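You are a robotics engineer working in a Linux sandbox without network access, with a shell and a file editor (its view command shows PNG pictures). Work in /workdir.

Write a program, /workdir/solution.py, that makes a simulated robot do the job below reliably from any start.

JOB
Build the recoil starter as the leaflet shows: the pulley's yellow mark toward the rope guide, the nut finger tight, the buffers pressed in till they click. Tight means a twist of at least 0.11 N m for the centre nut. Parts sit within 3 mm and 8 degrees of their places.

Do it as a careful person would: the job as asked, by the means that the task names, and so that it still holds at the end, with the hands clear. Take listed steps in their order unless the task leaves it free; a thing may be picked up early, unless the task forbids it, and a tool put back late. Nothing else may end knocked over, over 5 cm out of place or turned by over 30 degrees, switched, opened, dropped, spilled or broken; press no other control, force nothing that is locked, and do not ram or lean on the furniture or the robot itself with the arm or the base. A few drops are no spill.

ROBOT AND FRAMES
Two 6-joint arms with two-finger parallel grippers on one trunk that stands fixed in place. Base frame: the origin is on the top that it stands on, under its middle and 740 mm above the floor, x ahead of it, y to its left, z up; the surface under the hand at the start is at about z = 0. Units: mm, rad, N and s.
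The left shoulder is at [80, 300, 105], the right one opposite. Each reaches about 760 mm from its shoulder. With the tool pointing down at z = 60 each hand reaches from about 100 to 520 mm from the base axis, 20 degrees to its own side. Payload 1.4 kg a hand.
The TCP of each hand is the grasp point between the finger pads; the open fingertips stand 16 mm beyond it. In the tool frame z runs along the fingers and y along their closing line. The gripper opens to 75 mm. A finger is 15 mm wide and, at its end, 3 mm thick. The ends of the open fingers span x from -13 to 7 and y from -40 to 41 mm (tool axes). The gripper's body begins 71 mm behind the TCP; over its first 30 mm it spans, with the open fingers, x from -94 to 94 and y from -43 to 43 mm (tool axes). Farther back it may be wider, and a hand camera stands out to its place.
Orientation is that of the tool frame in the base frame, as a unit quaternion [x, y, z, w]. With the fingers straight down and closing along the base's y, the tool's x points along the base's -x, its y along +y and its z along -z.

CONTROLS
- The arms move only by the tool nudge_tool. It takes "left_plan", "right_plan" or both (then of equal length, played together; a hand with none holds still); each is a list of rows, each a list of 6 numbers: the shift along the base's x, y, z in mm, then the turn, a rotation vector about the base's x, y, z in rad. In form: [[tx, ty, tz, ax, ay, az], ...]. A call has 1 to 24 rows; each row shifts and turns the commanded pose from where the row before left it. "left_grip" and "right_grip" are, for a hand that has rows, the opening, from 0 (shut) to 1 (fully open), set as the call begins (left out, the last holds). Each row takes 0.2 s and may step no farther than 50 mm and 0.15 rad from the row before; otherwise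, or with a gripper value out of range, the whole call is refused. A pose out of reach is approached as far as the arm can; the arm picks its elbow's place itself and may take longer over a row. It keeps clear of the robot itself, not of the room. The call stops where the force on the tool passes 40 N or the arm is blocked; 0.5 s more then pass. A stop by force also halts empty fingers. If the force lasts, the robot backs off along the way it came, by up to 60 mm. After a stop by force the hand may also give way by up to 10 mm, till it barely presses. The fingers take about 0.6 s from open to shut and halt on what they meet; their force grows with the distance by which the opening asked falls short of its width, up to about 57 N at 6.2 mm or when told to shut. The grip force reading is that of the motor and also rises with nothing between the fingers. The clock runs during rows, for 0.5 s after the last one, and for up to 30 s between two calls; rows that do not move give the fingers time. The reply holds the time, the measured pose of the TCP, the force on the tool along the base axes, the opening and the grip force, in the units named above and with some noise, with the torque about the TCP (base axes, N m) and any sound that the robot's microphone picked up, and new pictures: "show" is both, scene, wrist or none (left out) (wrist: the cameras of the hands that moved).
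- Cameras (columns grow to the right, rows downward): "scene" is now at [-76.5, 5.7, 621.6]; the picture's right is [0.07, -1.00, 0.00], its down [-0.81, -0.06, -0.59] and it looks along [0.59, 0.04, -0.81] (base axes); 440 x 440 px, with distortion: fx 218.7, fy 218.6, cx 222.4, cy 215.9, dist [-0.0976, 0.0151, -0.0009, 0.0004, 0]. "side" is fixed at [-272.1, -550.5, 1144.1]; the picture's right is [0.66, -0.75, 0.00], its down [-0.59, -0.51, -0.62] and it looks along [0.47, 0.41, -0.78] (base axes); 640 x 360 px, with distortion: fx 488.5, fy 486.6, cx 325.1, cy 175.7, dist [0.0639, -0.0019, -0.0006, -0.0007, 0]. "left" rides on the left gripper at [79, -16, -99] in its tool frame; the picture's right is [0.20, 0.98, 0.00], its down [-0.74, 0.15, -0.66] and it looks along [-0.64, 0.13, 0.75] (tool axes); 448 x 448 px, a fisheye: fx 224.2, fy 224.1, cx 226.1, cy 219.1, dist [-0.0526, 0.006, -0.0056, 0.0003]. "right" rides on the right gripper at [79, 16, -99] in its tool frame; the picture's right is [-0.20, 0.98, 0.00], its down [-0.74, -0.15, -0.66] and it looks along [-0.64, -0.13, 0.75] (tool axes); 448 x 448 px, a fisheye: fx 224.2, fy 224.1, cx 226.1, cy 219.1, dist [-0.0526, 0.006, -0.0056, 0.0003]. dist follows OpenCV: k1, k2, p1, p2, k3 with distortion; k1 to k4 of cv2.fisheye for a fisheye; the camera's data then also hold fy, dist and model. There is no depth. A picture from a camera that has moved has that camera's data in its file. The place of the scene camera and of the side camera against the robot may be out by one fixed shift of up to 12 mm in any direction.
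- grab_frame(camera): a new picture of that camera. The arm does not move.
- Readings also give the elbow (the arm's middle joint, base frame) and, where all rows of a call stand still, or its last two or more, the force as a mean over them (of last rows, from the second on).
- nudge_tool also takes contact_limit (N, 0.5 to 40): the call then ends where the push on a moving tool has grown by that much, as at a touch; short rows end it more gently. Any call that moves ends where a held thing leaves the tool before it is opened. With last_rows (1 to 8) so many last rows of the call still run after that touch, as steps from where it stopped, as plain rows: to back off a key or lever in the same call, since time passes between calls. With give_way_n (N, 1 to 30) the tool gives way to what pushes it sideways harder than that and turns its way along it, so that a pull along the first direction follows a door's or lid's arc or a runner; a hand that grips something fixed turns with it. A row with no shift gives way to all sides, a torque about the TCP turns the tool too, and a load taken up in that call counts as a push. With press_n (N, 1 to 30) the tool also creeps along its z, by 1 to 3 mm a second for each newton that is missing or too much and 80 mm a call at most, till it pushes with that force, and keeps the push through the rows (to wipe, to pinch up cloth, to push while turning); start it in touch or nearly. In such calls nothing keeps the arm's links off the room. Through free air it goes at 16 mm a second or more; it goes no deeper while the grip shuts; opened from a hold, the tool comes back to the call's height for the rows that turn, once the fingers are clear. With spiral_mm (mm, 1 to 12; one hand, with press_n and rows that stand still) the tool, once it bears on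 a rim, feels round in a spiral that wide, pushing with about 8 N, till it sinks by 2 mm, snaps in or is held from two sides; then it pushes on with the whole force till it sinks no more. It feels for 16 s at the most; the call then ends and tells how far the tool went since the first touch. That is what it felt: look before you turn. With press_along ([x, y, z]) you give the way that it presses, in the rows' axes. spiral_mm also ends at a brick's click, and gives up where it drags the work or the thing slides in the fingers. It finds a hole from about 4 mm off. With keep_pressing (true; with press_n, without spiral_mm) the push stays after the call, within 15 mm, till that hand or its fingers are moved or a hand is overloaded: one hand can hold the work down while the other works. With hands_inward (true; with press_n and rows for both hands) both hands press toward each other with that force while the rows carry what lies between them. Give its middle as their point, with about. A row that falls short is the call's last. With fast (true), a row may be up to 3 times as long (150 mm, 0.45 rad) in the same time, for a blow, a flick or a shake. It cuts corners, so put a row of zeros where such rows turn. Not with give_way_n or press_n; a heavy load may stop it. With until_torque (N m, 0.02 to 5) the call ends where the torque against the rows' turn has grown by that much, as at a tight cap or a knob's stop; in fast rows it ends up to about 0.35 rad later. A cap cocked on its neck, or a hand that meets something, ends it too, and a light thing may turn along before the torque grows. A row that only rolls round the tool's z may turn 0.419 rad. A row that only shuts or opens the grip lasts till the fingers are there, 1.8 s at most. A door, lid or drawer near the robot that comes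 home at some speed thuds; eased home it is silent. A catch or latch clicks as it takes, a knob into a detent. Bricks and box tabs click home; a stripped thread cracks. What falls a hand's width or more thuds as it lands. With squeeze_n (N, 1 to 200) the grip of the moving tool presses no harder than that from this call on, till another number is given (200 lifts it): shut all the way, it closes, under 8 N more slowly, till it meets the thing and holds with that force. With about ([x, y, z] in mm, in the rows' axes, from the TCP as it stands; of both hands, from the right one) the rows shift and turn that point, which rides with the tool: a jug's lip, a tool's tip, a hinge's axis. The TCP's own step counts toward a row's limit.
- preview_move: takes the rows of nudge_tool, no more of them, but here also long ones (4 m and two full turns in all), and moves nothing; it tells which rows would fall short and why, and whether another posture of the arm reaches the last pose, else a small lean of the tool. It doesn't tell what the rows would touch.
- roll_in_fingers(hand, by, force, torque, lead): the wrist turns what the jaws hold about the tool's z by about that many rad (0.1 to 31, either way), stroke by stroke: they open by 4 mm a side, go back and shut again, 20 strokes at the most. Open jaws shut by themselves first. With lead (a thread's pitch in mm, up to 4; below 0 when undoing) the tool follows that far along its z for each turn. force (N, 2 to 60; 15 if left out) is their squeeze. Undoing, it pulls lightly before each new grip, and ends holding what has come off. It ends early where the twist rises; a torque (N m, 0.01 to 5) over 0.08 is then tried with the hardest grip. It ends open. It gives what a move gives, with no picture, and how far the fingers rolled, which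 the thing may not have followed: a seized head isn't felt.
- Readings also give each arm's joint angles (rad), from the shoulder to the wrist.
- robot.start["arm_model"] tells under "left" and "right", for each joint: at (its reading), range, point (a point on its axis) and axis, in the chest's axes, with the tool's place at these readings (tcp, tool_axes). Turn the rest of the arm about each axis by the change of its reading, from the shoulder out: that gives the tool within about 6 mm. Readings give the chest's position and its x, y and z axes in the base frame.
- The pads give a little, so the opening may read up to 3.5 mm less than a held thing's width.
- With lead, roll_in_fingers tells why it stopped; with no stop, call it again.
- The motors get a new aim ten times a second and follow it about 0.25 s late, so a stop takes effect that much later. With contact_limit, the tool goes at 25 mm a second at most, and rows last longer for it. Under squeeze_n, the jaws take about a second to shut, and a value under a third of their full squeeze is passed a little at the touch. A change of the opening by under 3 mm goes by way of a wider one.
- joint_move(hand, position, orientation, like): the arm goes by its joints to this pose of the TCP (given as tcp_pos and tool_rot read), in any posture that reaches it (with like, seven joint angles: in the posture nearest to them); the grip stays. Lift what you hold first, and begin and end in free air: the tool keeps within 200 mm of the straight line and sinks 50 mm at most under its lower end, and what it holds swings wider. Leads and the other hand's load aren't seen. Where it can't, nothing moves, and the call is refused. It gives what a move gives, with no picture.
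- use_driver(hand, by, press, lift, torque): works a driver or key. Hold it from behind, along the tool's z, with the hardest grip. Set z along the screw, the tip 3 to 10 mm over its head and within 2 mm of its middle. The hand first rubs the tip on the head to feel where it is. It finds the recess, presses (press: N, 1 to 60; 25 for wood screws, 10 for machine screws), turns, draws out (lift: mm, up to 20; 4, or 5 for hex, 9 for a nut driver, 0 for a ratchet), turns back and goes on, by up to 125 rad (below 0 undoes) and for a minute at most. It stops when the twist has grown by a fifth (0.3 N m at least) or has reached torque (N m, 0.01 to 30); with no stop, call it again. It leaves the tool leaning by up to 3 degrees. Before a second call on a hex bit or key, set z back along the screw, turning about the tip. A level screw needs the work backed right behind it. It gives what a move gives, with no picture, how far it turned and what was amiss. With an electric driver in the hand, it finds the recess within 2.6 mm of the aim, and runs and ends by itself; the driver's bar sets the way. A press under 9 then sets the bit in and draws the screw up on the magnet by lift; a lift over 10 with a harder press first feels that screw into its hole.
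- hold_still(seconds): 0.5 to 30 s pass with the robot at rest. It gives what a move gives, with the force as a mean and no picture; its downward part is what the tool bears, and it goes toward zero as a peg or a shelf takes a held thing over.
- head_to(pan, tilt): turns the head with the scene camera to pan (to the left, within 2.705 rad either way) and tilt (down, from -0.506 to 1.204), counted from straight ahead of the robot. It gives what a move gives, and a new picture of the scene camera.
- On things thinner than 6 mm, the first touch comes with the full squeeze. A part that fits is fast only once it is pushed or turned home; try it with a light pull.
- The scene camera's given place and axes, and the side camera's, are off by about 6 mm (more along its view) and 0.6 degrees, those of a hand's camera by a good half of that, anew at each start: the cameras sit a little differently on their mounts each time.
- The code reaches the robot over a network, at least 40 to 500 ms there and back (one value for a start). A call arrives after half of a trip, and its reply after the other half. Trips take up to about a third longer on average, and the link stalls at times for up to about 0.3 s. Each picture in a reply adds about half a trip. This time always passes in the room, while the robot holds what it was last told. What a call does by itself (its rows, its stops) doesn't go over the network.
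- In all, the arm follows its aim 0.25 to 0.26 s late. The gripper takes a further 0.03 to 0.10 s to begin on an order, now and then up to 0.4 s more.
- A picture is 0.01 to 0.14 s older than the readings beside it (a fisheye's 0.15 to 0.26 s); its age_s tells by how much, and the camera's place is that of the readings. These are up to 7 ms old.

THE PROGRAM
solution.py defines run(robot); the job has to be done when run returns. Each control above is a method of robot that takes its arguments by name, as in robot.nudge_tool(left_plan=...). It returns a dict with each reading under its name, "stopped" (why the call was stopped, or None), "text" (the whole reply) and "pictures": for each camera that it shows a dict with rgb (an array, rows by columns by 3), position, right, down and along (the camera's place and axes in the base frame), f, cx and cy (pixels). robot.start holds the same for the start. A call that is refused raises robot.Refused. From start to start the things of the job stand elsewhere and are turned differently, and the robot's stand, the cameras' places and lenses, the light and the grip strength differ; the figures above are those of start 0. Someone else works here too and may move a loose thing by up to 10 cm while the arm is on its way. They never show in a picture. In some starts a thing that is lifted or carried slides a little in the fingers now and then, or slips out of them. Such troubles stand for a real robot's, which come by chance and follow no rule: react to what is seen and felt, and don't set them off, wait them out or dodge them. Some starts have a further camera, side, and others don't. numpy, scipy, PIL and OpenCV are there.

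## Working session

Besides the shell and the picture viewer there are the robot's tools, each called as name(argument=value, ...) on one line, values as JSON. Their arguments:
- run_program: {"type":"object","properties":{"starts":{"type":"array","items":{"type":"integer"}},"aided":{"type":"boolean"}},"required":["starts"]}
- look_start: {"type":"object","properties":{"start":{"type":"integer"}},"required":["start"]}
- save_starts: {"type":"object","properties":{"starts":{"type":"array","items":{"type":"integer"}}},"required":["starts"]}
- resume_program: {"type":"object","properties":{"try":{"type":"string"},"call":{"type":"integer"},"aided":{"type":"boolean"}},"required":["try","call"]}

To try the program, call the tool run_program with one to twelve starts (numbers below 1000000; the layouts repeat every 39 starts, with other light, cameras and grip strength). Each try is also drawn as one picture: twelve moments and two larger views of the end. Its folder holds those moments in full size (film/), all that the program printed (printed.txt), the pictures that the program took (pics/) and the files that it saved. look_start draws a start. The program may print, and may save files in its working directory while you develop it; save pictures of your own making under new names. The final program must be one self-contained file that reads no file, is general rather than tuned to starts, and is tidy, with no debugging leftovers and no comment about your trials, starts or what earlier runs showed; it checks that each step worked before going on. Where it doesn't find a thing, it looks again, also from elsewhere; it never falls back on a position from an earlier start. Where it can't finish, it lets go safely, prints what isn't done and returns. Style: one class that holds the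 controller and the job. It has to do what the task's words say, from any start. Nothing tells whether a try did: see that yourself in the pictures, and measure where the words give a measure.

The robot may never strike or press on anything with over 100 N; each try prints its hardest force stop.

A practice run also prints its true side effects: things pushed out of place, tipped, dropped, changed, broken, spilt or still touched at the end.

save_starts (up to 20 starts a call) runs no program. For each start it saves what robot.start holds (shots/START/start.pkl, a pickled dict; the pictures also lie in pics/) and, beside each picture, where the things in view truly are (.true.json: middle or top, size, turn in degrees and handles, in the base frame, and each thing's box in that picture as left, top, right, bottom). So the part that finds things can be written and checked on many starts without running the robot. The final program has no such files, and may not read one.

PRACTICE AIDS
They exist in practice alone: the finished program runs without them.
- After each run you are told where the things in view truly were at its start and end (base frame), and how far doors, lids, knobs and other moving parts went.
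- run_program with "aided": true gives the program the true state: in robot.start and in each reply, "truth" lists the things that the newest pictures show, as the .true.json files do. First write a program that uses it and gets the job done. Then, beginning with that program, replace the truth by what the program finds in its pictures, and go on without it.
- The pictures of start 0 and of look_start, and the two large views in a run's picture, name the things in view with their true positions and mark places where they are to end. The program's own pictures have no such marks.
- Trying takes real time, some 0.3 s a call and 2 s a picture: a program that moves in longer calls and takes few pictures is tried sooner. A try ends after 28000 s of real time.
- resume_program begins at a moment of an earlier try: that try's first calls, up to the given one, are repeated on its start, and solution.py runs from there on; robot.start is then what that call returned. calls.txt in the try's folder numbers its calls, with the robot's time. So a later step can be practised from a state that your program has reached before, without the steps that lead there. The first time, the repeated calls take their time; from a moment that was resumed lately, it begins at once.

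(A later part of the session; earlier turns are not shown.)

```bash
cd /workdir; cat src/p_job.py src/g_grasps.py src/e_room.py
```

```text
    # ------------------------------------------------------------ the job

    def transfer(self, thing, seats):
        """Takes a thing one stage toward one of the seats or, with none, to another spot."""
        way = self.plan(thing, seats)
        self.grip(thing, way)
        self.rise(way.hand, self.lift(thing))
        if way.role == "seat":
            self.insert(way)
        else:
            self.set_down(way)

    def neighbours(self, thing):
        """The other loose parts, nearest first, each with the distance of its middle from the thing, seen from above."""
        room, found = room_of([(BULK[thing.kind], thing.pose)]), []
        for other in (t for kind in SEATS for t in self.loose(kind) if t is not thing and not self.in_housing(t.pose)):
            plumb = np.linspace(middle_of(other.kind, other.pose) * [1, 1, 0], top_of(other.kind, other.pose), 12)
            found.append((distances(room, plumb).min() - 60 * (other.kind == "baffle"), other))
        return sorted(found, key=lambda pair: pair[0])

    def set_aside(self, other, thing):
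        self.clue = middle_of(other.kind, other.pose)
        spot = middle_of(thing.kind, thing.pose)
        self.transfer(self.locate(other.kind), [])
        self.clue = spot

    def advance(self, thing):
        """Moves a part on toward its seat, after clearing away what lies on it or leaves the fingers no room."""
        neighbours = self.neighbours(thing)
        for distance, other in neighbours:
            if distance < 5 and BODY[other.kind].radius < BODY[thing.kind].radius:
                with contextlib.suppress(NoWay):
                    return self.set_aside(other, thing)
        try:
            return self.transfer(thing, self.seats(thing))
        except NoWay:
            for distance, other in neighbours:
                if distance < 70 and not self.held:
                    with contextlib.suppress(NoWay):
                        return self.set_aside(other, thing)
            raise

    def misfit(self, thing):
        """The free seat nearest to a thing, in the thing's own symmetry, and the step from there to the thing."""
        seat = min((seat @ spin for seat in self.seats(thing) for spin in symmetries(thing.kind)),
                   key=lambda pose: extent(pose, thing.pose, 5))
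        return seat, step_between(seat, thing.pose)

    def fit_next(self, kind):
        """Looks at a loose part of that kind. Counts it as fitted if it sits right, and otherwise does what it needs next."""
        DEBUG(CK(self))
        thing = self.locate(kind)
        seat, off = self.misfit(thing)
        DEBUG('   misfit', kind, off / UNITS)
        if np.linalg.norm(off[:2]) > 2.6 or not -4 - THREAD * (kind == "nut") < off[2] < 2 or np.linalg.norm(off[3:5]) > 7 * DEG:
            self.advance(thing)
        elif kind == "nut" and not (self.tight and off[2] < 2 - THREAD):
            self.tighten(thing)
        elif kind in ("pulley", "pawl") and abs(off[5]) > 3.5 * DEG:
            self.twist(thing, seat)
        elif KIND[kind].order > 4 or abs(off[5]) < 6.5 * DEG:
            thing.pose, thing.fitted = seat @ turn(off[5] * Z), True
        else:
            self.advance(thing)

    def true_pulley(self):
        """Turns the pulley back if work on it has turned its mark away from the notch."""
        for pulley in self.fitted("pulley"):
            seat = self.housing @ SEATS["pulley"][0]
            if abs(step_between(seat, pulley.pose)[5]) > 3 * DEG:
                self.views_of(top_of("pulley", seat), 60, [0.0])
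                if abs(step_between(seat, pulley.pose)[5]) > 2.5 * DEG:
                    with contextlib.suppress(NoWay):
                        self.twist(pulley, seat)

    def fit_all(self, kind):
        troubles = 0
        for _ in range(12 * KIND[kind].count):
            if len(self.fitted(kind)) == KIND[kind].count:
                return
            try:
                self.fit_next(kind)
                if kind in ("pawl", "bush", "retainer", "nut"):
                    self.true_pulley()
            except Trouble as trouble:
                DEBUG('TROUBLE', trouble)
                troubles += 1
                if troubles > 3 + KIND[kind].count:
                    raise trouble
                self.recover()
        raise Trouble(f"the {kind} does not come to sit right")

    def recover(self):
        for _ in range(3):
            with contextlib.suppress(Trouble):
                return self.put_away()
        raise Trouble("the hand cannot be freed")

    def prepare(self):
        """Calibrates both arms on the housing and finds the parts."""
        for hand in HANDS:
            self.park(hand, 0)
            self.park(hand)
        first, views = self.find_housing(), []
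        for hand in (first, OTHER[first]):
            views += self.calibrate(hand)
            views += self.survey(hand, views, 7, 170)
        views = [self.place_view(view) for view in views]
        DEBUG(SURVEY(self, views))
        self.find_leaflet(views)
        self.take_stock(views)
        self.find_clutter(views)

    def assemble(self):
        for kind in SEATS:
            self.fit_all(kind)
            if kind == "pawl" and not self.fitted("bush"):
                for pawl in self.fitted(kind):
                    pawl.fitted = False
                self.fit_all(kind)

    def run(self):
        try:
            self.prepare()
            self.assemble()
        except (Trouble, self.robot.Refused) as trouble:
            missing = [kind for kind in SEATS if len(self.fitted(kind)) < KIND[kind].count]
            print(f"Not finished: {trouble}. Still to be fitted: {', '.join(missing)}.")
            with contextlib.suppress(Trouble):
                self.recover()
        if self.working:
            with contextlib.suppress(Trouble):
                self.park(self.working)


# ---------------------------------------------------------------- grasps, and ways from one place to another

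STEEPEST = 36 * DEG


def grasps(centre, width, reach, pitches, spins=(0,), frame=np.eye(4)):
    """Ways to hold a part round a centre, with the fingertips reaching that far past it."""
    found = []
    for spin, pitch in itertools.product(np.array(spins) * DEG, np.array(pitches) * DEG):
        depth = max(2.5, (reach - 5.5 * abs(np.sin(pitch))) / np.cos(pitch))
        pose = shift(*centre) @ frame @ turn(spin * Z) @ turn(-pitch * Y) @ DOWN @ shift(-0.7, 0, depth - TIP)
        found.append(SimpleNamespace(pose=pose, width=width, cost=pitch ** 2))
    return found


def symmetries(kind):
    """The turns that leave a part looking the same."""
    flips = [np.eye(4)] + [shift(z=2 * BODY[kind].middle[2]) @ UPSIDE_DOWN] * KIND[kind].reversible
    return np.array([turn(angle * Z) @ flip for flip in flips
                     for angle in np.linspace(0, 2 * np.pi, KIND[kind].order, endpoint=False)])


SLANTS, STEEP = (-24, -12, 0, 12, 24, 36), (-54, 54)
GRASPS = {
    "cassette": grasps((0, 0, 8), 52, 3.5, SLANTS, [*range(-40, 41, 20), *range(140, 221, 20)]),
    "disc": grasps((0, 0, 0.75), 52, 4.5, SLANTS),
    "pulley": grasps((0, 0, 19), 54, 5, SLANTS, range(0, 360, 20)),
    "pawl": grasps((-2.3, 11, 4), 8, 2.5, [0], (90, 270), inverse(PAWL_ON_BACK))
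    + grasps((-1, 11.3, 4), 8, 2.5, (-15, 15), (90, 270), inverse(PAWL_ON_BACK))
    + grasps((-3.3, 5.8, 6), 24.5, 3.2, SLANTS[:5], (15.4, 195.4))
    + grasps((-3.3, 5.8, 6.5), 24.5, 6.7, (-38, -41, -45), [17])
    + grasps((-3.3, 5.8, 6.5), 24.5, 6.7, (53, 57, 61), [197])
    + grasps((0, 0, -6), 5.2, 4, (-36, 36) + STEEP, (-8.4, 171.6), UPSIDE_DOWN),
    "bush": grasps((0, 0, 6), 19.8, 4, SLANTS) + grasps((0, 0, 5), 19.8, 6, STEEP),
    "retainer": grasps((0, 0, 8.5), 21, 4.5, SLANTS),
    "nut": grasps((0, 0, 8), 13.9, 5, SLANTS, [90]) + grasps((0, 0, 6.5), 16, 6, STEEP),
    "guide": grasps((0, 0, 13), 15, 5, SLANTS) + grasps((0, 0, 11), 20, 5, STEEP, [90]) + grasps((0, 0, 11), 15, 6, STEEP),
    "baffle": [g for a in range(0, 90, 15)
               for g in grasps(carry(turn(a * DEG * Z), (0, 46.85, 10)), 4.1, 5.5, SLANTS[1:], (a, a + 180))],
    "buffer": grasps((0, 0, 17), 19, 4.5, SLANTS) + grasps((0, 0, 16.5), 19, 6, STEEP)
    + grasps((0, 0, 14), 19, 5.5, (-36, 0, 36), frame=UPSIDE_DOWN),
}


def eased(tools, steepest, pivot, lift):
    """Tool poses that lie too flat are raised: tipped about the pivot, and lifted by so much for each radian."""
    axis = tools[..., :3, 2]
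    excess = np.clip(np.arccos(np.clip(-axis[..., 2], -1, 1)) - steepest, 0, 20 * DEG)
    tips = np.tile(np.eye(4), (*excess.shape, 1, 1))
    turns = unit(np.cross(axis, -Z)) * excess[..., None]
    tips[..., :3, :3] = Rotation.from_rotvec(turns.reshape(-1, 3)).as_matrix().reshape(*excess.shape, 3, 3)
    tips[..., :3, 3] = pivot - tips[..., :3, :3] @ pivot + lift * excess[..., None] * Z
    return tips @ tools


def leaving(kind, role, pose, tools):
    """The tool poses from which a part, once let go, falls into its pose on the bench, on a ledge or in its seat."""
    if role == "bench":
        return eased(tools, STEEPEST, middle_of(kind, pose), 0.6 * BODY[kind].radius)
    return shift(z=KIND[kind].drop) @ tools


def strain(hand, tools, lift, error, margin=0.05):
    """How awkward the arm finds these tool poses and those a lift above them; infinite if out of reach."""
    q = np.array([true_joints(hand, shift(z=up) @ tools, error) for up in (0, lift)])
    over = np.maximum(q[..., 3] - PITCH_LIMIT, 0)
    q[..., 3] = np.minimum(q[..., 3], PITCH_LIMIT - 0.05)
    spare = leeway(q).min(0)
    cost = 0.02 / np.maximum(spare, 0.02) + 0.5 * (1 + tools[..., 2, 2]) + 10 * over[0] + 4 * over[1]
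    return np.where((spare > margin) & (over[0] < 0.21 - margin) & (over[1] < 0.33 - margin), cost, np.inf)


def crowding(room, tool, width, leaving):
    """How cramped a grasp is (infinite if the hand has no room), and the opening with which to come or go."""
    options, tool = [], shift(z=3.0 * (tool[2, 2] > -0.5)) @ tool
    for margin in (12, 8, 5, 1.5)[:3 + leaving]:
        balls = hand_balls(round(width + margin))
        clear = min(clearances(room, balls, shift(z=up) @ tool).min() for up in (1.5, 8, 18))
        bulk = clearances(room, balls[balls[:, 2] < -20], tool).min()
        cost = 3 / margin + 1 / min(clear, 4) + 2 / (bulk + 1) - 0.5
        options.append((cost if clear > 0.3 and bulk > 1 else np.inf, width + max(margin, 4)))
        if clear > 4 or clear < -6:
            break
    return min(options)


def cheapest_chain(take, leave, goals):
    """The cheapest series of transfers (from, hold, to) from place 0 to a goal, given costs by place and hold."""
    cost, chains = np.r_[0, np.full(len(take) - 1, np.inf)], [[] for _ in take]
    for _ in range(4):
        holding = cost[:, None] + take
        reached, source = holding.min(0) + leave, holding.argmin(0)
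        chains = [chains[source[hold]] + [(source[hold], hold, place)] if reached[place, hold] < cost[place] else chains[place]
                  for place, hold in enumerate(reached.argmin(1))]
        cost = np.minimum(cost, reached.min(1))
    best = min(goals, key=lambda place: cost[place])
    return cost[best], chains[best]


# ---------------------------------------------------------------- keeping clear

def box(half_x, half_y, bottom, top, x=0.0, y=0.0, corner=0.0, wall=1e4):
    return x, y, (bottom + top) / 2, half_x, half_y, (top - bottom) / 2, corner, wall


def drum(radius, bottom, top, x=0.0, y=0.0, wall=1e4):
    return box(radius, radius, bottom, top, x, y, radius, wall)


BULK = {
    "housing": [box(*PLATE, 0, PLATE_TOP), box(62, 62, 0, FLOOR, corner=10), box(66, 66, 0, RIM, corner=14, wall=4),
                box(11, 14, 0, 29, x=-77), box(11, 14, 0, 29, x=77), drum(7, 0, SHAFT_TOP), drum(3, 0, STUD_TOP)]
    + [drum(10.4, 0, RIM + 1, x, y) for x, y in SOCKET * np.array(CORNERS)],
    "surroundings": [box(1500, 50, 0, 900, y=450), box(200, 260, 0, 230, 850, 130), box(200, 260, 0, 230, -850, 130)],
    "leaflet": [box(213, 157, -20, 1, y=155)],
    "bench": [box(2000, 2000, -200, 0)],
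    "pole": [drum(58, 0, 40), drum(38, 0, 700)],
    "arm base": [box(45, 105, 0, 25), drum(62, 0, 160)],
    "cassette": [drum(26, 0, 11), box(5, 4, 0, 6.5, x=28)],
    "disc": [drum(26, 0, 1.5)],
    "pulley": [drum(42, 0, 11.3), drum(27, 0, HUB_TOP), drum(1.8, 0, 26, 20, 14), drum(1.8, 0, 26, -20, -14)],
    "pawl": [drum(5, 0, 8), drum(4.5, 0, 8, -1.5, 7), drum(3, 0, 8, -4, 14.5), drum(2.6, -9, 0)],
    "bush": [drum(10, 0, 9)],
    "retainer": [drum(24, 0, 2), drum(10.5, 0, 11)],
    "nut": [drum(7.5, 0, 12)],
    "guide": [box(10, 7.5, 0, 18)],
    "baffle": [box(66, 66, 0, 2.7, corner=14, wall=21), drum(62, 0, 2.7, wall=17), drum(48.9, 0, 15, wall=4.1)],
    "buffer": [drum(4.6, 0, 10), drum(9.5, 10, 21)],
    "shim board": [box(36, 36, 0, 11), box(4, 28, 0, 18, x=15), box(4, 28, 0, 18, x=-15)],
    "parts board": [box(90, 56, 0, 18), box(75, 36, 0, 24)],
}
FLOORS = {"parts board": BULK["parts board"][:1], "shim board": [box(36, 36, 0, 11), box(19, 28, 0, 18)],
          "baffle": BULK["baffle"][:2], "cassette": BULK["cassette"][:1], "pulley": BULK["pulley"][:2],
          "retainer": BULK["retainer"][:1]}
LEAFLET = shift(0, 195, 4) @ turn(59 * DEG * X)
WORK_AREA = np.array([[-520, -400], [520, 280]])


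def room_of(things):
    """The blocks of all things, each given as (blocks, pose), ready for distances()."""
    return SimpleNamespace(blocks=np.vstack([blocks for blocks, _ in things]),
                           frames=np.array([inverse(pose) for blocks, pose in things for _ in blocks]))


def distances(room, points):
    """Signed distance from each block (rows) to each point (columns)."""
    b = room.blocks[:, None]
    local = points @ room.frames[:, :3, :3].transpose(0, 2, 1) + room.frames[:, None, :3, 3]
    x, y, z = np.moveaxis(abs(local - b[..., :3]) - b[..., 3:6], -1, 0)

    def joined(u, v):
        return np.hypot(np.maximum(u, 0), np.maximum(v, 0)) + np.minimum(np.maximum(u, v), 0)

    across = joined(x + b[..., 6], y + b[..., 6]) - b[..., 6]
    return joined(np.maximum(across, -across - b[..., 7]), z)


def clearances(room, balls, pose):
    return (distances(room, carry(pose, balls[:, :3])) - balls[:, 3]).min(1)


@functools.lru_cache(maxsize=None)
def hand_balls(gap):
    """Balls (x, y, z, radius) that stand for a hand with this opening, in the tool's frame."""
    balls = [(x, y, -82, 19) for x in (-79, -44, -8) for y in (-32, 0, 32)]
    balls += [(-90, y, -75, 5) for y in (-39, 39)]
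    balls += [(-44, 0, -118, 38), (-44, 0, -166, 46), (79, 14, -103, 24), (79, -14, -103, 24),
              (50, 0, -128, 24), (14, 0, -138, 24)]
    for side in (-1, 1):
        rings = finger(side, gap).rings
        balls += [(x, side * (gap / 2 + y), z, 4) for x, z in ((-50, -37), (-60, -44), (-72, -49), (-82, -52), (-91, -55))
                  for y in (7, 15, -0.45 * z)]
        for z in (16, 14.3, 10, 5, -1, -8, -16, -25, -34, -44, -54):
            a, b, c, d = (np.array([np.interp(z, rings[:, 0, 2], rings[:, j, k]) for k in range(3)]) for j in range(4))
            for start, end in ((a, b), (d, c)):
                balls += [(*p, 0.045 * (TIP - z)) for p in np.linspace(start, end, 4 + int((TIP - z) / 16))]
    return np.array(balls, float)


def extent(a, b, lever=120.0):
    step = step_between(a, b)
    return np.linalg.norm(step[:3]) + lever * np.linalg.norm(step[3:])


def within_reach(hand, aim, margin, error):
    """The tool's pose in that posture, drawn in or tipped forward as far as the joints' limits ask."""
    aim = np.array(aim, float)
    for _ in range(300):
        pose = posture(hand, *aim)
        q = true_joints(hand, pose, error)
        over = q - np.clip(q, JOINT_RANGE[:, 0] + margin, JOINT_RANGE[:, 1] - margin)
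        if over[2]:
            aim[1] += 2 * np.sign(over[2])
        elif over.any():
            aim[3:] += 0.008 * np.sign(over[3:]) * [1, -SIDE[hand], -SIDE[hand]]
        else:
            break
    return pose


def tipped(hand, pose, error):
    """The pose, tipped about the fingertips as far as the wrist's pitch limit asks."""
    for _ in range(12):
        q = true_joints(hand, pose, error)
        over = q[3] - PITCH_LIMIT
        if over < 0.002:
            break
        tips = shift(*carry(pose, (TIP - 4) * Z))
        pose = tips @ turn(-0.45 * over * carry(turn(-SIDE[hand] * q[0] * Z), Y)) @ inverse(tips) @ pose
    return pose


def route(hand, start, goal, height, reach, error):
    """Poses from start to goal: up to that height, in to that reach, across, out and down."""
    legs = []
    for pose in (start, goal):
        low = posture_of(hand, pose)
        high = np.r_[low[:2], max(start[2, 3], goal[2, 3], height), low[3:]]
        legs.append([low, high, np.r_[high[0], min(high[1], reach), high[2:]]])
    knots, path = legs[0] + legs[1][::-1], [start]
    for a, b in zip(knots, knots[1:]):
        count = int(np.ceil(np.linalg.norm((b - a) * [b[1] + 60, 1, 1.3, 260, 260, 220]) / 15))
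        path += [within_reach(hand, aim, 0.04, error) for aim in np.linspace(a, b, count + 1)[1:]]
    return path[:max(1, len(path) - 1)] + [goal]
```

```bash
cd /workdir; cat src/a_geometry.py src/f_finding.py; cat mains/full.py; cat build
```

```text
"""Builds the recoil starter as its leaflet shows.

Lengths are in mm. A pose is a 4 x 4 matrix. The "read" frame is what the motors report; the
"world" is the frame that the cameras establish, with the bench top at z = 0.
"""
import contextlib
import functools
import itertools
from types import SimpleNamespace

import cv2
import numpy as np
from scipy import ndimage
from scipy.spatial.transform import Rotation

cv2.setNumThreads(1)

# ---------------------------------------------------------------- poses

DEG = np.pi / 180
X, Y, Z = np.eye(3)


def unit(v):
    return v / (np.linalg.norm(v, axis=-1, keepdims=True) + 1e-12)


def shift(x=0.0, y=0.0, z=0.0):
    pose = np.eye(4)
    pose[:3, 3] = x, y, z
    return pose


def turn(rotvec):
    pose = np.eye(4)
    pose[:3, :3] = cv2.Rodrigues(np.asarray(rotvec, float))[0]
    return pose


def inverse(pose):
    out = np.eye(4)
    out[:3, :3] = pose[:3, :3].T
    out[:3, 3] = -pose[:3, 3] @ pose[:3, :3]
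    return out


def carry(pose, points):
    return np.asarray(points, float) @ pose[:3, :3].T + pose[:3, 3]


def stepped(pose, step):
    """The pose shifted by step[:3] and turned about its own origin by step[3:]."""
    out = turn(step[3:]) @ pose
    out[:3, 3] = pose[:3, 3] + step[:3]
    return out


def step_between(a, b):
    m = b[:3, :3] @ a[:3, :3].T
    v = np.array([m[2, 1] - m[1, 2], m[0, 2] - m[2, 0], m[1, 0] - m[0, 1]]) / 2
    cosine = (np.trace(m) - 1) / 2
    if cosine < -0.9:
        v = Rotation.from_matrix(m).as_rotvec()
    else:
        v = unit(v) * np.arctan2(np.linalg.norm(v), cosine)
    return np.r_[b[:3, 3] - a[:3, 3], v]


def heading(v):
    return np.arctan2(v[1], v[0])


def wrapped(angle, period=2 * np.pi):
    return (angle + period / 2) % period - period / 2


def tilt_of(pose):
    return np.arccos(np.clip(pose[2, 2], -1, 1))


def levelled(pose, z):
    return shift(*pose[:2, 3], z) @ turn(heading(pose[:, 0]) * Z)


def robust_solution(misfit, x):
    """Makes a nearly linear misfit small, giving little weight to its outliers."""
    for _ in range(3):
        first = misfit(x)
        slopes = np.array([(misfit(x + 1e-4 * d) - first) / 1e-4 for d in np.eye(len(x))]).T
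        step, weight = np.zeros(len(x)), np.ones(len(first))
        for _ in range(8):
            step = np.linalg.lstsq(slopes * weight[:, None], -first * weight, rcond=None)[0]
            weight = (1 + ((first + slopes @ step) / 3) ** 2) ** -0.4
        x = x + step
        if abs(step).max() < 0.3:
            break
    return x


# ---------------------------------------------------------------- the arms

HANDS = ("left", "right")
SIDE = {"left": 1, "right": -1}
OTHER = {"left": "right", "right": "left"}
DOWN = np.diag([-1.0, 1, -1, 1])
UPPER_ARM, FOREARM, ELBOW_BEND, WRIST = 264.03, 252.25, 0.2401, 74.0
WRIST_TO_TCP = np.array([44.0, 0, 166.3])
JOINT_RANGE = np.array([[-2.58, 2.58], [-1.536, 2.059], [0.45, 3.054], [-1.536, 1.536],
                        [0.035, 3.107], [-2.059, 2.059]])
MOUNT = {"left": shift(79, -16.4, -99.3) @ turn([-0.59983, -0.48817, 1.30321]),
         "right": shift(79, 16.4, -99.3) @ turn([-0.51469, -0.63268, 1.68905])}
PITCH_LIMIT = JOINT_RANGE[3, 1] - 0.03
FULL_GAP = 75.0
TIP = 16.0


def arm_base(hand):
    return np.array([60.0, 300.0 * SIDE[hand], 105.0])


def forward(hand, q):
    s, fore = SIDE[hand], q[1] + q[2] - ELBOW_BEND
    wrist = shift(20 + UPPER_ARM * np.sin(q[1]) + FOREARM * np.sin(fore), 0,
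                  UPPER_ARM * np.cos(q[1]) + FOREARM * np.cos(fore))
    return (shift(*arm_base(hand)) @ turn(-s * q[0] * Z) @ wrist
            @ turn((q[1] + q[2] + q[3] - np.pi) * Y) @ shift(z=-WRIST)
            @ turn(s * (q[4] - np.pi / 2) * X) @ turn(s * q[5] * Z) @ DOWN @ shift(*WRIST_TO_TCP))


def backward(hand, pose):
    """Joint angles for tool poses (of any array shape); out of reach, the elbow is straight."""
    s, m = SIDE[hand], pose[..., :3, :3]
    x, y, z = np.moveaxis(pose[..., :3, 3] - m @ WRIST_TO_TCP - arm_base(hand), -1, 0)
    yaw = np.arctan2(y, x)
    cos, sin = np.cos(yaw)[..., None], np.sin(yaw)[..., None]
    ahead, aside = cos * m[..., 0, :] + sin * m[..., 1, :], cos * m[..., 1, :] - sin * m[..., 0, :]
    pitch = np.arctan2(-ahead[..., 2], -m[..., 2, 2])
    out, up = np.hypot(x, y) - 20 + WRIST * np.sin(pitch), z + WRIST * np.cos(pitch)
    bend = np.arccos(np.clip((out ** 2 + up ** 2 - UPPER_ARM ** 2 - FOREARM ** 2) / (2 * UPPER_ARM * FOREARM), -1, 1))
    lift = np.arctan2(out, up) - np.arctan2(FOREARM * np.sin(bend), UPPER_ARM + FOREARM * np.cos(bend))
    return np.stack([-s * yaw, lift, bend + ELBOW_BEND, pitch + np.pi - lift - bend - ELBOW_BEND,
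                     np.pi / 2 + s * np.arcsin(np.clip(aside[..., 2], -1, 1)),
                     s * np.arctan2(-aside[..., 0], aside[..., 1])], -1)


def leeway(q):
    """The least distance of joint angles from a limit."""
    return np.minimum(q - JOINT_RANGE[:, 0], JOINT_RANGE[:, 1] - q).min(-1)


# An arm's error: 6 joint offsets, 4 sags, the base's shift and tilt, the tool's shift and tilt.
ERROR_UNIT = np.repeat([DEG, 1, DEG, 1, DEG], [10, 3, 2, 3, 3])
USUAL_ERROR = ERROR_UNIT * [0, 0.2, 0.2, -0.4, 0, 0, 0.47, 0.14, 0.73, 0.5, -2, 0, 0, 0, -0.65, -1, 0, 1.3, 0, -0.1, 0]
ERROR_SIZE = ERROR_UNIT * [0.4, 0.3, 0.4, 4, 3.5, 3.5, 0.15, 0.15, 0.2, 0.2, 11, 4, 2.5, 0.25, 0.3, 0.3, 0.3, 0.4, 0.2, 0.2, 0.3]


def joint_error(q, error):
    _, lift, elbow, wrist, lean, _ = np.moveaxis(q, -1, 0)
    pitch = lift + elbow + wrist - np.pi
    hang = -np.sin(pitch) * np.sin(lean)
    fore = np.sin(lift + elbow - ELBOW_BEND) + 0.4 * hang
    load = [0 * lift, np.sin(lift) + 0.7 * fore - 1, fore - 1, hang, np.cos(lean) * np.cos(pitch), 0 * lift]
    return error[:6] + np.stack(load, -1) * np.r_[0, error[6:10], 0]


def end_errors(hand, error):
    base = shift(*arm_base(hand))
    return (shift(*error[10:13]) @ base @ turn([*error[13:15], 0]) @ inverse(base),
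            shift(*error[15:18]) @ turn(error[18:21]))


def true_tool(hand, q, error):
    """Where the tool really is when the motors read these angles."""
    base, tool = end_errors(hand, error)
    return base @ forward(hand, q + joint_error(q, error)) @ tool


def true_joints(hand, pose, error):
    """The angles that the motors read when the tool really is at these poses."""
    base, tool = end_errors(hand, error)
    q = real = backward(hand, inverse(base) @ pose @ inverse(tool))
    for _ in range(3):
        q = real - joint_error(q, error)
    return q


def posture(hand, bearing, reach, height, pitch=0.0, lean=0.0, roll=0.0):
    """A tool pose from where its wrist stands round the arm's base, the TCP's height and the wrist's angles."""
    pose = turn(bearing * Z) @ turn(-pitch * Y) @ turn(lean * X) @ turn(roll * Z) @ DOWN
    pose[:3, 3] = arm_base(hand) + reach * np.array([np.cos(bearing), np.sin(bearing), 0]) + pose[:3, :3] @ WRIST_TO_TCP
    pose[2, 3] = height
    return pose


def posture_of(hand, pose):
    s, q = SIDE[hand], backward(hand, pose)
    reach = np.linalg.norm((carry(pose, -WRIST_TO_TCP) - arm_base(hand))[:2])
    return np.array([-s * q[0], reach, pose[2, 3], np.pi - q[1:4].sum(), s * (q[4] - np.pi / 2), s * q[5]])


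# ---------------------------------------------------------------- finding things on the bench

CELL = 2.0
GOOD_FIT = 0.3


def middle_of(kind, pose):
    return carry(pose, BODY[kind].middle)


def top_of(kind, pose):
    return np.r_[middle_of(kind, pose)[:2], carry(pose, BODY[kind].corners)[:, 2].max()]


def resting(kind, rest, yaw, spot):
    """The pose of a thing that lies in that way and heading, with its middle over the spot."""
    pose = turn(yaw * Z) @ rest
    pose[:3, 3] = spot - np.r_[middle_of(kind, pose)[:2], carry(pose, BODY[kind].corners)[:, 2].min()]
    return pose


def headings(kind, rest, step):
    """Headings, about a step apart, in which a thing that lies in that way looks different."""
    period = 2 * np.pi / (KIND[kind].order if abs(rest[2, 2]) > 0.9 else 1 + KIND[kind].reversible)
    return np.linspace(0, period, int(np.ceil(period / step - 0.01)), endpoint=False)


def ground(points, things):
    """The height of the bench, or of the flat things on it, under each point."""
    flat_points = points.reshape(-1, 3)
    heights = np.zeros(len(flat_points))
    for blocks, pose in things:
        near = np.flatnonzero(np.linalg.norm(flat_points[:, :2] - pose[:2, 3], axis=1) < 120)
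        for block in blocks:
            top = carry(pose, (block[2] + block[5] - 0.1) * Z)
            level = top[2] - (flat_points[near, :2] - top[:2]) @ pose[:2, 2] / pose[2, 2]
            on = distances(room_of([([block], pose)]), np.c_[flat_points[near, :2], level])[0] < 0
            heights[near[on]] = np.maximum(heights[near[on]], level[on] + 0.1)
    return heights.reshape(points.shape[:-1])


def settled(kind, pose, floors):
    """The pose without the small lean and the gap under it that are errors of sight."""
    ups = np.vstack([(rest @ symmetries(kind))[:, 2, :3] for rest in KIND[kind].rests]) @ pose[:3, :3].T
    lean = np.cross(ups[ups[:, 2].argmax()], Z)
    if np.linalg.norm(lean) * BODY[kind].radius < 1.4:
        middle = shift(*middle_of(kind, pose))
        pose = middle @ turn(lean) @ inverse(middle) @ pose
    corners = carry(pose, BODY[kind].corners)
    gap = corners[:, 2].min() - ground(corners, floors).max()
    return shift(z=-gap * (abs(gap) < 3)) @ pose


def mosaic(views, points, others):
    """The colours of a grid of points, each from the views that show it best."""
    coarse = points[::3, ::3]
    total, weights = np.zeros(points.shape, np.float32), np.full(points.shape[:2], 1e-20, np.float32)
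    for view in views:
        ray = view.pose[:3, 3] - coarse
        weight = 250 * ray[..., 2] ** 2 / np.linalg.norm(ray, axis=-1) ** 3
        near = weight > 0.13
        near[near] = visible(view, coarse[near], others)
        weight = ndimage.binary_erosion(near, border_value=1) * weight ** 7
        weight = np.kron(weight, np.ones((3, 3)))[:points.shape[0], :points.shape[1]]
        for window in ndimage.find_objects(np.uint8(weight > 0)):
            total[window] += colours_at(view, points[window])[0] * weight[window][..., None]
            weights[window] += weight[window]
    return np.where(weights[..., None] > 1e-12, total / weights[..., None], WOOD).astype(np.float32)


@functools.lru_cache(maxsize=None)
def stencil(kind, yaw):
    """A filter that answers to the thing's footprint and against the band round it."""
    body = BODY[kind]
    band = 3 if body.radius < 20 else 5
    half = CELL * (int(body.radius / CELL) + band + 2)
    points = carry(turn(-yaw * Z), grid((-half, -half), (half + 1, half + 1), CELL)) + body.middle * [1, 1, 0]
    inner = np.any([inside(body, points + z * Z) for z in (0.7, 5)], axis=0)
    if body.radius < 20:
        inner = ndimage.binary_fill_holes(inner)
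    outer = ndimage.binary_dilation(inner, iterations=band + 2) & ~ndimage.binary_dilation(inner, iterations=2)
    return np.float32(inner / inner.sum() - outer / outer.sum())


def likely_places(kind, rgb, free, count):
    """Cells of a mosaic, each with a heading, where the colours suggest the thing."""
    colour = BODY[kind].colour
    like = likeness(rgb, "grey" if colour == "black" or kind == "disc" else colour)
    if kind == "shim board":
        like = np.maximum(like, likeness(rgb, "steel"))
    yaws = headings(kind, np.eye(4), 15 * DEG) if kind in FLAT_THINGS else [0.0]
    answers = np.array([cv2.filter2D(like, -1, stencil(kind, yaw)) for yaw in yaws])
    best = answers.max(0) * free
    peaks = np.argwhere((best == ndimage.maximum_filter(best, int(0.4 * BODY[kind].radius) + 2)) & (best > 0.12))
    peaks = sorted(map(tuple, peaks), key=lambda cell: -best[cell])[:count]
    return [(cell, yaws[answers[(..., *cell)].argmax()]) for cell in peaks]


def best_views(views, kind, point, others, count=3):
    """The nearest views that show the surroundings of the point from above."""
    radius = 0.5 * BODY[kind].radius
    around = point + radius * np.array([X, -X, Y, -Y, 0.3 * Z])
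    ranked, others = [], [(body, pose) for body, pose in others if body is not SHAFT]
    for view in views:
        ray = view.pose[:3, 3] - point
        distance = np.linalg.norm(ray)
        if distance < 330 + 4 * radius + 0.4 * ray[2] and ray[2] > 0.42 * distance:
            share = visible(view, around, others).mean()
            if share > 0.7:
                ranked.append((distance ** 1.5 / np.sqrt(ray[2]) / share, view))
    return [view for _, view in sorted(ranked, key=lambda pair: pair[0])[:count]]


def match(kind, spot, yaw, views, others, floors):
    """The pose, among all the ways in which the thing can lie at the spot, that fits the views best."""
    body = BODY[kind]
    level, loose = spread(8, 8, 2, 0.6, 0.6, 20), spread(3, 3, 3, 9, 9, 9)
    scale = views[0].focal[0] / np.linalg.norm(views[0].pose[:3, 3] - spot)
    reach = np.array([3, 2.2, 1.6, 1.2]) * max(1.2, scale * (1.2 + body.radius / 30))
    starts = [resting(kind, rest, angle, spot) for rest in KIND[kind].rests
              for angle in ([yaw] if body.radius > 70 else headings(kind, rest, KIND[kind].step))]
    rough = sorted((fit(body, pose, views[:2], level, reach, others) for pose in starts), key=lambda f: -f.merit)
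    fits = [(1.0, fit(body, f.pose, views, level, (3, 2, 2, 1.5), others)) for f in rough[:4]]
    if len(views) > 1:
        fits += [(0.9, fit(body, f.pose, views, loose, (4, 3, 3, 2, 2, 1.5, 1.5), others)) for f in rough[:3]]
    for trust, found in fits:
        corners = carry(found.pose, body.corners)
        floating = max((corners[:, 2] - ground(corners, floors)).min(), -corners[:, 2].min())
        trust *= ramp(floating, 10, 3)
        found.score, found.merit = trust * found.score, trust * found.merit
    return max((found for _, found in fits), key=lambda f: f.merit)


def refit(kind, pose, views, others, thoroughly):
    """The best fit of a thing near the pose in which it is expected."""
    fits = [fit(BODY[kind], pose, views, spread(3, 3, 1.5, 1, 1, 5), others=others)]
    for angle in (0, -15, 15, -30, 30)[:thoroughly * (5 if KIND[kind].order == 1 else 1)]:
        fits.append(fit(BODY[kind], pose @ turn(angle * DEG * Z), views, spread(3, 3, 3, 4, 4, 12), (9, 6, 4, 3, 2, 1.5), others))
    fits[0].merit *= 1.06
    return max(fits, key=lambda f: f.merit)


def with_tab(pose, views, others):
    """The cassette's pose, turned to where the pictures show its dark tab, if they clearly do."""
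    tab, yaws = np.array(list(itertools.product((28.5, 30.2, 32), np.linspace(-3.2, 3.2, 5), (4, 7, 10)))), np.arange(360) * DEG
    points = np.array([carry(pose @ turn(yaw * Z), tab) for yaw in yaws])
    dark, count = np.zeros((2, len(yaws)))
    for view in views:
        seen = visible(view, points.reshape(-1, 3), [(CASSETTE_DRUM, pose), *others]).reshape(points.shape[:2])
        dark, count = dark + (seen * likeness(colours_at(view, points)[0], "black")).sum(1), count + seen.sum(1)
    share = ndimage.gaussian_filter1d(dark / (count + 6), 1.5, mode="wrap")
    return pose @ turn(yaws[share.argmax()] * Z) if share.max() > np.percentile(share, 75) + 0.3 else pose


def fit_in_hand(kind, pose, view, others):
    """The fit, in the tool's frame, of a part that may have slid or swung between the fingers."""
    body = BODY[kind]
    best = fit(body, pose, [view], spread(0.7, 0.3, 0.5, 1, 1.5, 1.5), (5, 4, 3, 2, 1.5), others)
    across = unit(np.cross(middle_of(kind, pose) - view.pose[:3, 3], Y))
    slid = max((fit(body, shift(*slide * across + 12 * Z) @ turn(swing * DEG * Y) @ shift(z=-12) @ pose, [view],
                    spread(2, 0.3, 2, 1, 8, 2), (6, 5, 4, 3, 2, 1.5), others, pose)
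                for slide in (-8, -4, 0, 4, 8) for swing in (-14, 0, 14)), key=lambda f: f.score)
    return slid if slid.score > 1.15 * best.score + 0.03 else best


def overlap(a, b):
    """Whether two finds are the same thing on the bench."""
    small, large = sorted(BODY[find.kind].radius for find in (a, b))
    apart = np.linalg.norm((middle_of(a.kind, a.pose) - middle_of(b.kind, b.pose))[:2])
    if a.kind in FLAT_THINGS or b.kind in FLAT_THINGS:
        return a.kind in FLAT_THINGS and b.kind in FLAT_THINGS and apart < 0.8 * large
    return apart < 0.75 * large



def run(robot):
    R, b, resumed = begin(robot)
    if resumed: b.prepare = lambda: None
    try: b.run()
    except Exception: print(traceback.format_exc()[-700:]); DEBUG(traceback.format_exc())
    DEBUG('END', [(t.kind, t.fitted) for t in b.things if not t.fitted], 'cpu', time.process_time())
#!/bin/bash
# [CK="run:start:call ..."] ./build main.py : dev build with the given main;  ./build : final build
cd /workdir
if [ -n "$1" ]; then cat src/[a-y]_*.py tools/debug_head.py "$@" > solution.py
python3 - $CK >> solution.py <<'E'
import sys,glob,base64,zlib
d={}
for a in sys.argv[1:]:
    r,s,c=map(int,a.split(':')); f=glob.glob('runs/%03d_start%d/ck_%d_*'%(r,s,c))[0]; d[float(f.split('_')[-1][:-4])]=base64.b64encode(zlib.compress(open(f,'rb').read()))
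print('SAVED =',d)
E
else cat src/[a-z]_*.py | grep -v '^ *DEBUG(' > solution.py; fi
./py -c "compile(open('solution.py').read(),'s','exec')" && wc -l solution.py
```

```bash
cd /workdir; ls tools mains; cat tools/tr.py tools/why.py tools/debug_head.py; cat src/c_parts.py | sed -n 55,102p
```

```text
mains:
fric.py
full.py
prep.py
shape.py
survey.py
sweep.py
t1.py
t2.py
t3.py
t4.py
t5.py
t6.py
touch.py

tools:
at.py
ba1.py
ba2.py
ba3.py
ba4.py
base0.py
cam.py
close.py
crops.py
debug_head.py
dev.py
dims.py
ed.py
fake.py
fing.py
hv.py
match.py
meas.py
pool1.py
pool2.py
pool3.py
recal.py
recal2.py
reg.py
replay.py
rv.py
sv.py
tr.py
why.py
import json, pickle, numpy as np
def things(i):
    T={}
    for c in ['scene','left','right','side']:
        try:
            for t in json.load(open(f'/workdir/shots/{i}/pics/000_{c}.true.json'))['things']:
                T[(t['name'],tuple(t.get('centre',())))]=t
        except FileNotFoundError: pass
    return [T[k] for k in sorted(T)]
from rv import *
def why(b,t):
    room=b.room(None,[t]); print(t.kind,middle_of(t.kind,t.pose),'axes',t.pose[:3,1],t.pose[:3,2],'low',carry(t.pose,BODY[t.kind].corners)[:,2].min())
    for h in HANDS:
        out=[]
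        for j,g in enumerate(GRASPS[t.kind]):
            T=t.pose@symmetries(t.kind)@g.pose; T=T[T[:,2,2]<-0.6]
            if not len(T): continue
            s=strain(h,T,25,b.error[h],0.02); T=T[np.isfinite(s)]
            if not len(T): out.append('%d-'%j); continue
            c=max((min((clearances(room,hand_balls(round(g.width+5)),shift(z=u)@x) for u in(1.5,8,18)),key=min) for x in T),key=min)
            out.append('%d:%.1f/%.1f@%d'%(j,s.min(),c.min(),c.argmin()))
        print('  ',h,*out)
import pickle, time, traceback, glob, os
np.set_printoptions(precision=2, suppress=True, linewidth=200)
UNITS = np.array([1, 1, 1, DEG, DEG, DEG])
CALLS = [0, 0, 0.0]
_LOG = [None]
NAME={'spring cassette':'cassette','spring cover disc':'disc','rope pulley':'pulley','pawl':'pawl','friction bush':'bush','pawl retainer':'retainer','centre nut':'nut','rope guide':'guide','air baffle':'baffle','corner buffer':'buffer','shim board':'shim board','starter parts board':'parts board'}
def DEBUG(*a):
    if _LOG[0] is None:
        print(*a)
    else:
        print('[c%d p%d t%.0f]' % tuple(CALLS), *[('%.2f' % x if isinstance(x, float) else x) for x in a], file=_LOG[0], flush=True)
class Spy:
    def __init__(s, robot):
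        s.r = robot; s.start = robot.start; s.Refused = robot.Refused; s.last_truth = robot.start.get('truth'); _LOG[0] = open('log.txt', 'w'); s.raw = open('raw.txt', 'w')
    def __getattr__(s, name):
        def f(**k):
            o = getattr(s.r, name)(**k); CALLS[0] += 1; CALLS[1] += len(o.get('pictures') or {}); CALLS[2] = o.get('time_s', CALLS[2])
            s.last_truth = o.get('truth')
            print('#', CALLS[0], name, {a: (np.round(np.sum(b, 0), 2).tolist(), len(b)) if 'plan' in a else b for a, b in k.items()}, file=s.raw); print(o.get('text'), file=s.raw, flush=True)
            return o
        return f
def pack(v):
    d = {k: x for k, x in vars(v).items() if k not in ('blockers', 'rgb')}; d['png'] = cv2.imencode('.png', v.rgb)[1]; return d
def unpack(d):
    v = SimpleNamespace(**d); v.rgb = cv2.imdecode(v.png, 1); del v.png
    v.blockers = [(FINGER[side], v.tool @ shift(y=side * v.gap / 2)) for side in (-1, 1)]; return v
def CK(b, tag=''):
    state = {k: x for k, x in vars(b).items() if k not in ('robot', 'reply', 'snapshot', 'views', 'prepare')}
    pickle.dump(dict(state=state, calls=list(CALLS)), open('ck_%d_%.1f.pkl' % (CALLS[0], CALLS[2]), 'wb'))
    return 'CK %s cpu %.0f' % (tag, time.process_time())
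def begin(robot):
    """A spied builder; on a resumed run, with the state of the newest checkpoint of that moment."""
    R = Spy(robot); t = robot.start['time_s']; b = StarterBuilder(R)
    if t > 0:
        import base64, zlib; f = min(SAVED, key=lambda k: abs(k - t)); S = pickle.loads(zlib.decompress(base64.b64decode(SAVED[f])))
        vars(b).update(S['state']); CALLS[:] = S['calls']; DEBUG('resumed', f)
    snap = b.snapshot
    def snapshot(h):
        v = snap(h); v.truth = R.last_truth; v.call = CALLS[0]
        with open('views.pkl', 'ab') as o:
            d = pack(v); d['png'] = cv2.imencode('.webp', v.rgb, [cv2.IMWRITE_WEBP_QUALITY, 101])[1] if 0 else None
            d.update(n=len(R.shots), housing=b.housing); pickle.dump(d, o)
        R.shots.append(v); return v
    R.shots = []; b.snapshot = snapshot
    return R, b, t > 0
def TRUE(b, kind):
    return [(t['centre'], t['yaw'], t['tilt']) for t in (getattr(b.robot, 'last_truth', None) or []) if NAME.get(t['name']) == kind]
def SURVEY(b, V):
    pickle.dump(dict(views=[pack(v) for v in V], state={k: x for k, x in vars(b).items() if k not in ('robot', 'reply', 'snapshot', 'prepare')}), open('survey.pkl', 'wb'))
    return 'survey saved'
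}
SHEET = solid("white", [shell(oblong(-210, 210, 0, 310), -4, 0)], (), 10, 1.0)
CASSETTE_DRUM = solid("black", [shell(circle(27), 0, 11.5)], (), 50, 1.0)
COLUMN = solid("black", [shell(circle(45), 0, 400)], (), 50, 5.0)


def kind_of(count=1, order=24, rests=(), stands=(np.eye(4),), reversible=False, step=30, entry=0.0, drop=0.0):
    """order: how often it looks the same in a full turn; rests: turns by which it can lie other than upright;
    stands: those in which it may be laid down; entry: how far over its seat it meets what guides it there;
    drop: how far over its seat it is let go."""
    return SimpleNamespace(count=count, order=order, rests=[np.eye(4), *rests], stands=stands, reversible=reversible,
                           step=step * DEG, entry=entry - drop, drop=drop)


QUARTERS = [turn(k * np.pi / 2 * Z) for k in range(4)]
ON_SIDE, UPSIDE_DOWN = turn(np.pi / 2 * X), turn(np.pi * X)
PAWL_ON_BACK, PAWL_ON_BELLY = (turn(-np.pi / 2 * Y) @ turn(angle * DEG * Z) for angle in (-8.4, 160.5))
KIND = {
    "cassette": kind_of(order=1, step=15, entry=68),
    "disc": kind_of(entry=57, drop=4),
    "pulley": kind_of(order=1, step=12, entry=55.5),
    "pawl": kind_of(2, 1, [PAWL_ON_BACK, PAWL_ON_BELLY, UPSIDE_DOWN], [PAWL_ON_BACK, UPSIDE_DOWN], entry=9),
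    "bush": kind_of(rests=[ON_SIDE], reversible=True, entry=32),
    "retainer": kind_of(entry=22),
    "nut": kind_of(order=6, rests=[turn(np.pi / 2 * Y)], reversible=True, step=20, entry=5.5),
    "guide": kind_of(order=2, rests=[ON_SIDE, turn(np.pi / 2 * Y)], entry=18),
    "baffle": kind_of(order=4, entry=28),
    "buffer": kind_of(4, rests=[ON_SIDE, UPSIDE_DOWN], stands=[ON_SIDE], entry=10),
    "shim board": kind_of(order=2),
    "parts board": kind_of(order=2),
}
FLAT_THINGS = ("parts board", "shim board", "baffle")

# The leaflet's steps in their order, with the parts' seats on the housing; those of the pawls are on the pulley.
SEATS = {
    "cassette": [shift(z=FLOOR)],
    "disc": [shift(z=FLOOR + 11)],
    "pulley": [shift(z=FLOOR + 12.5)],
    "pawl": [half @ shift(PAWL_HOLE, 0, HUB_TOP) for half in QUARTERS[::2]],
    "bush": [shift(z=FLOOR + 12.5 + HUB_TOP)],
    "retainer": [shift(z=NUT_SEAT - 11)],
    "nut": [shift(z=NUT_SEAT + THREAD) @ turn(angle * DEG * Z) for angle in (0, 15, 30, 45)],
    "guide": [shift(0, -64, NOTCH - 3)],
    "baffle": [shift(z=RIM)],
    "buffer": [shift(x, y, RIM - 7) for x, y in SOCKET * np.array(CORNERS)],
}
```

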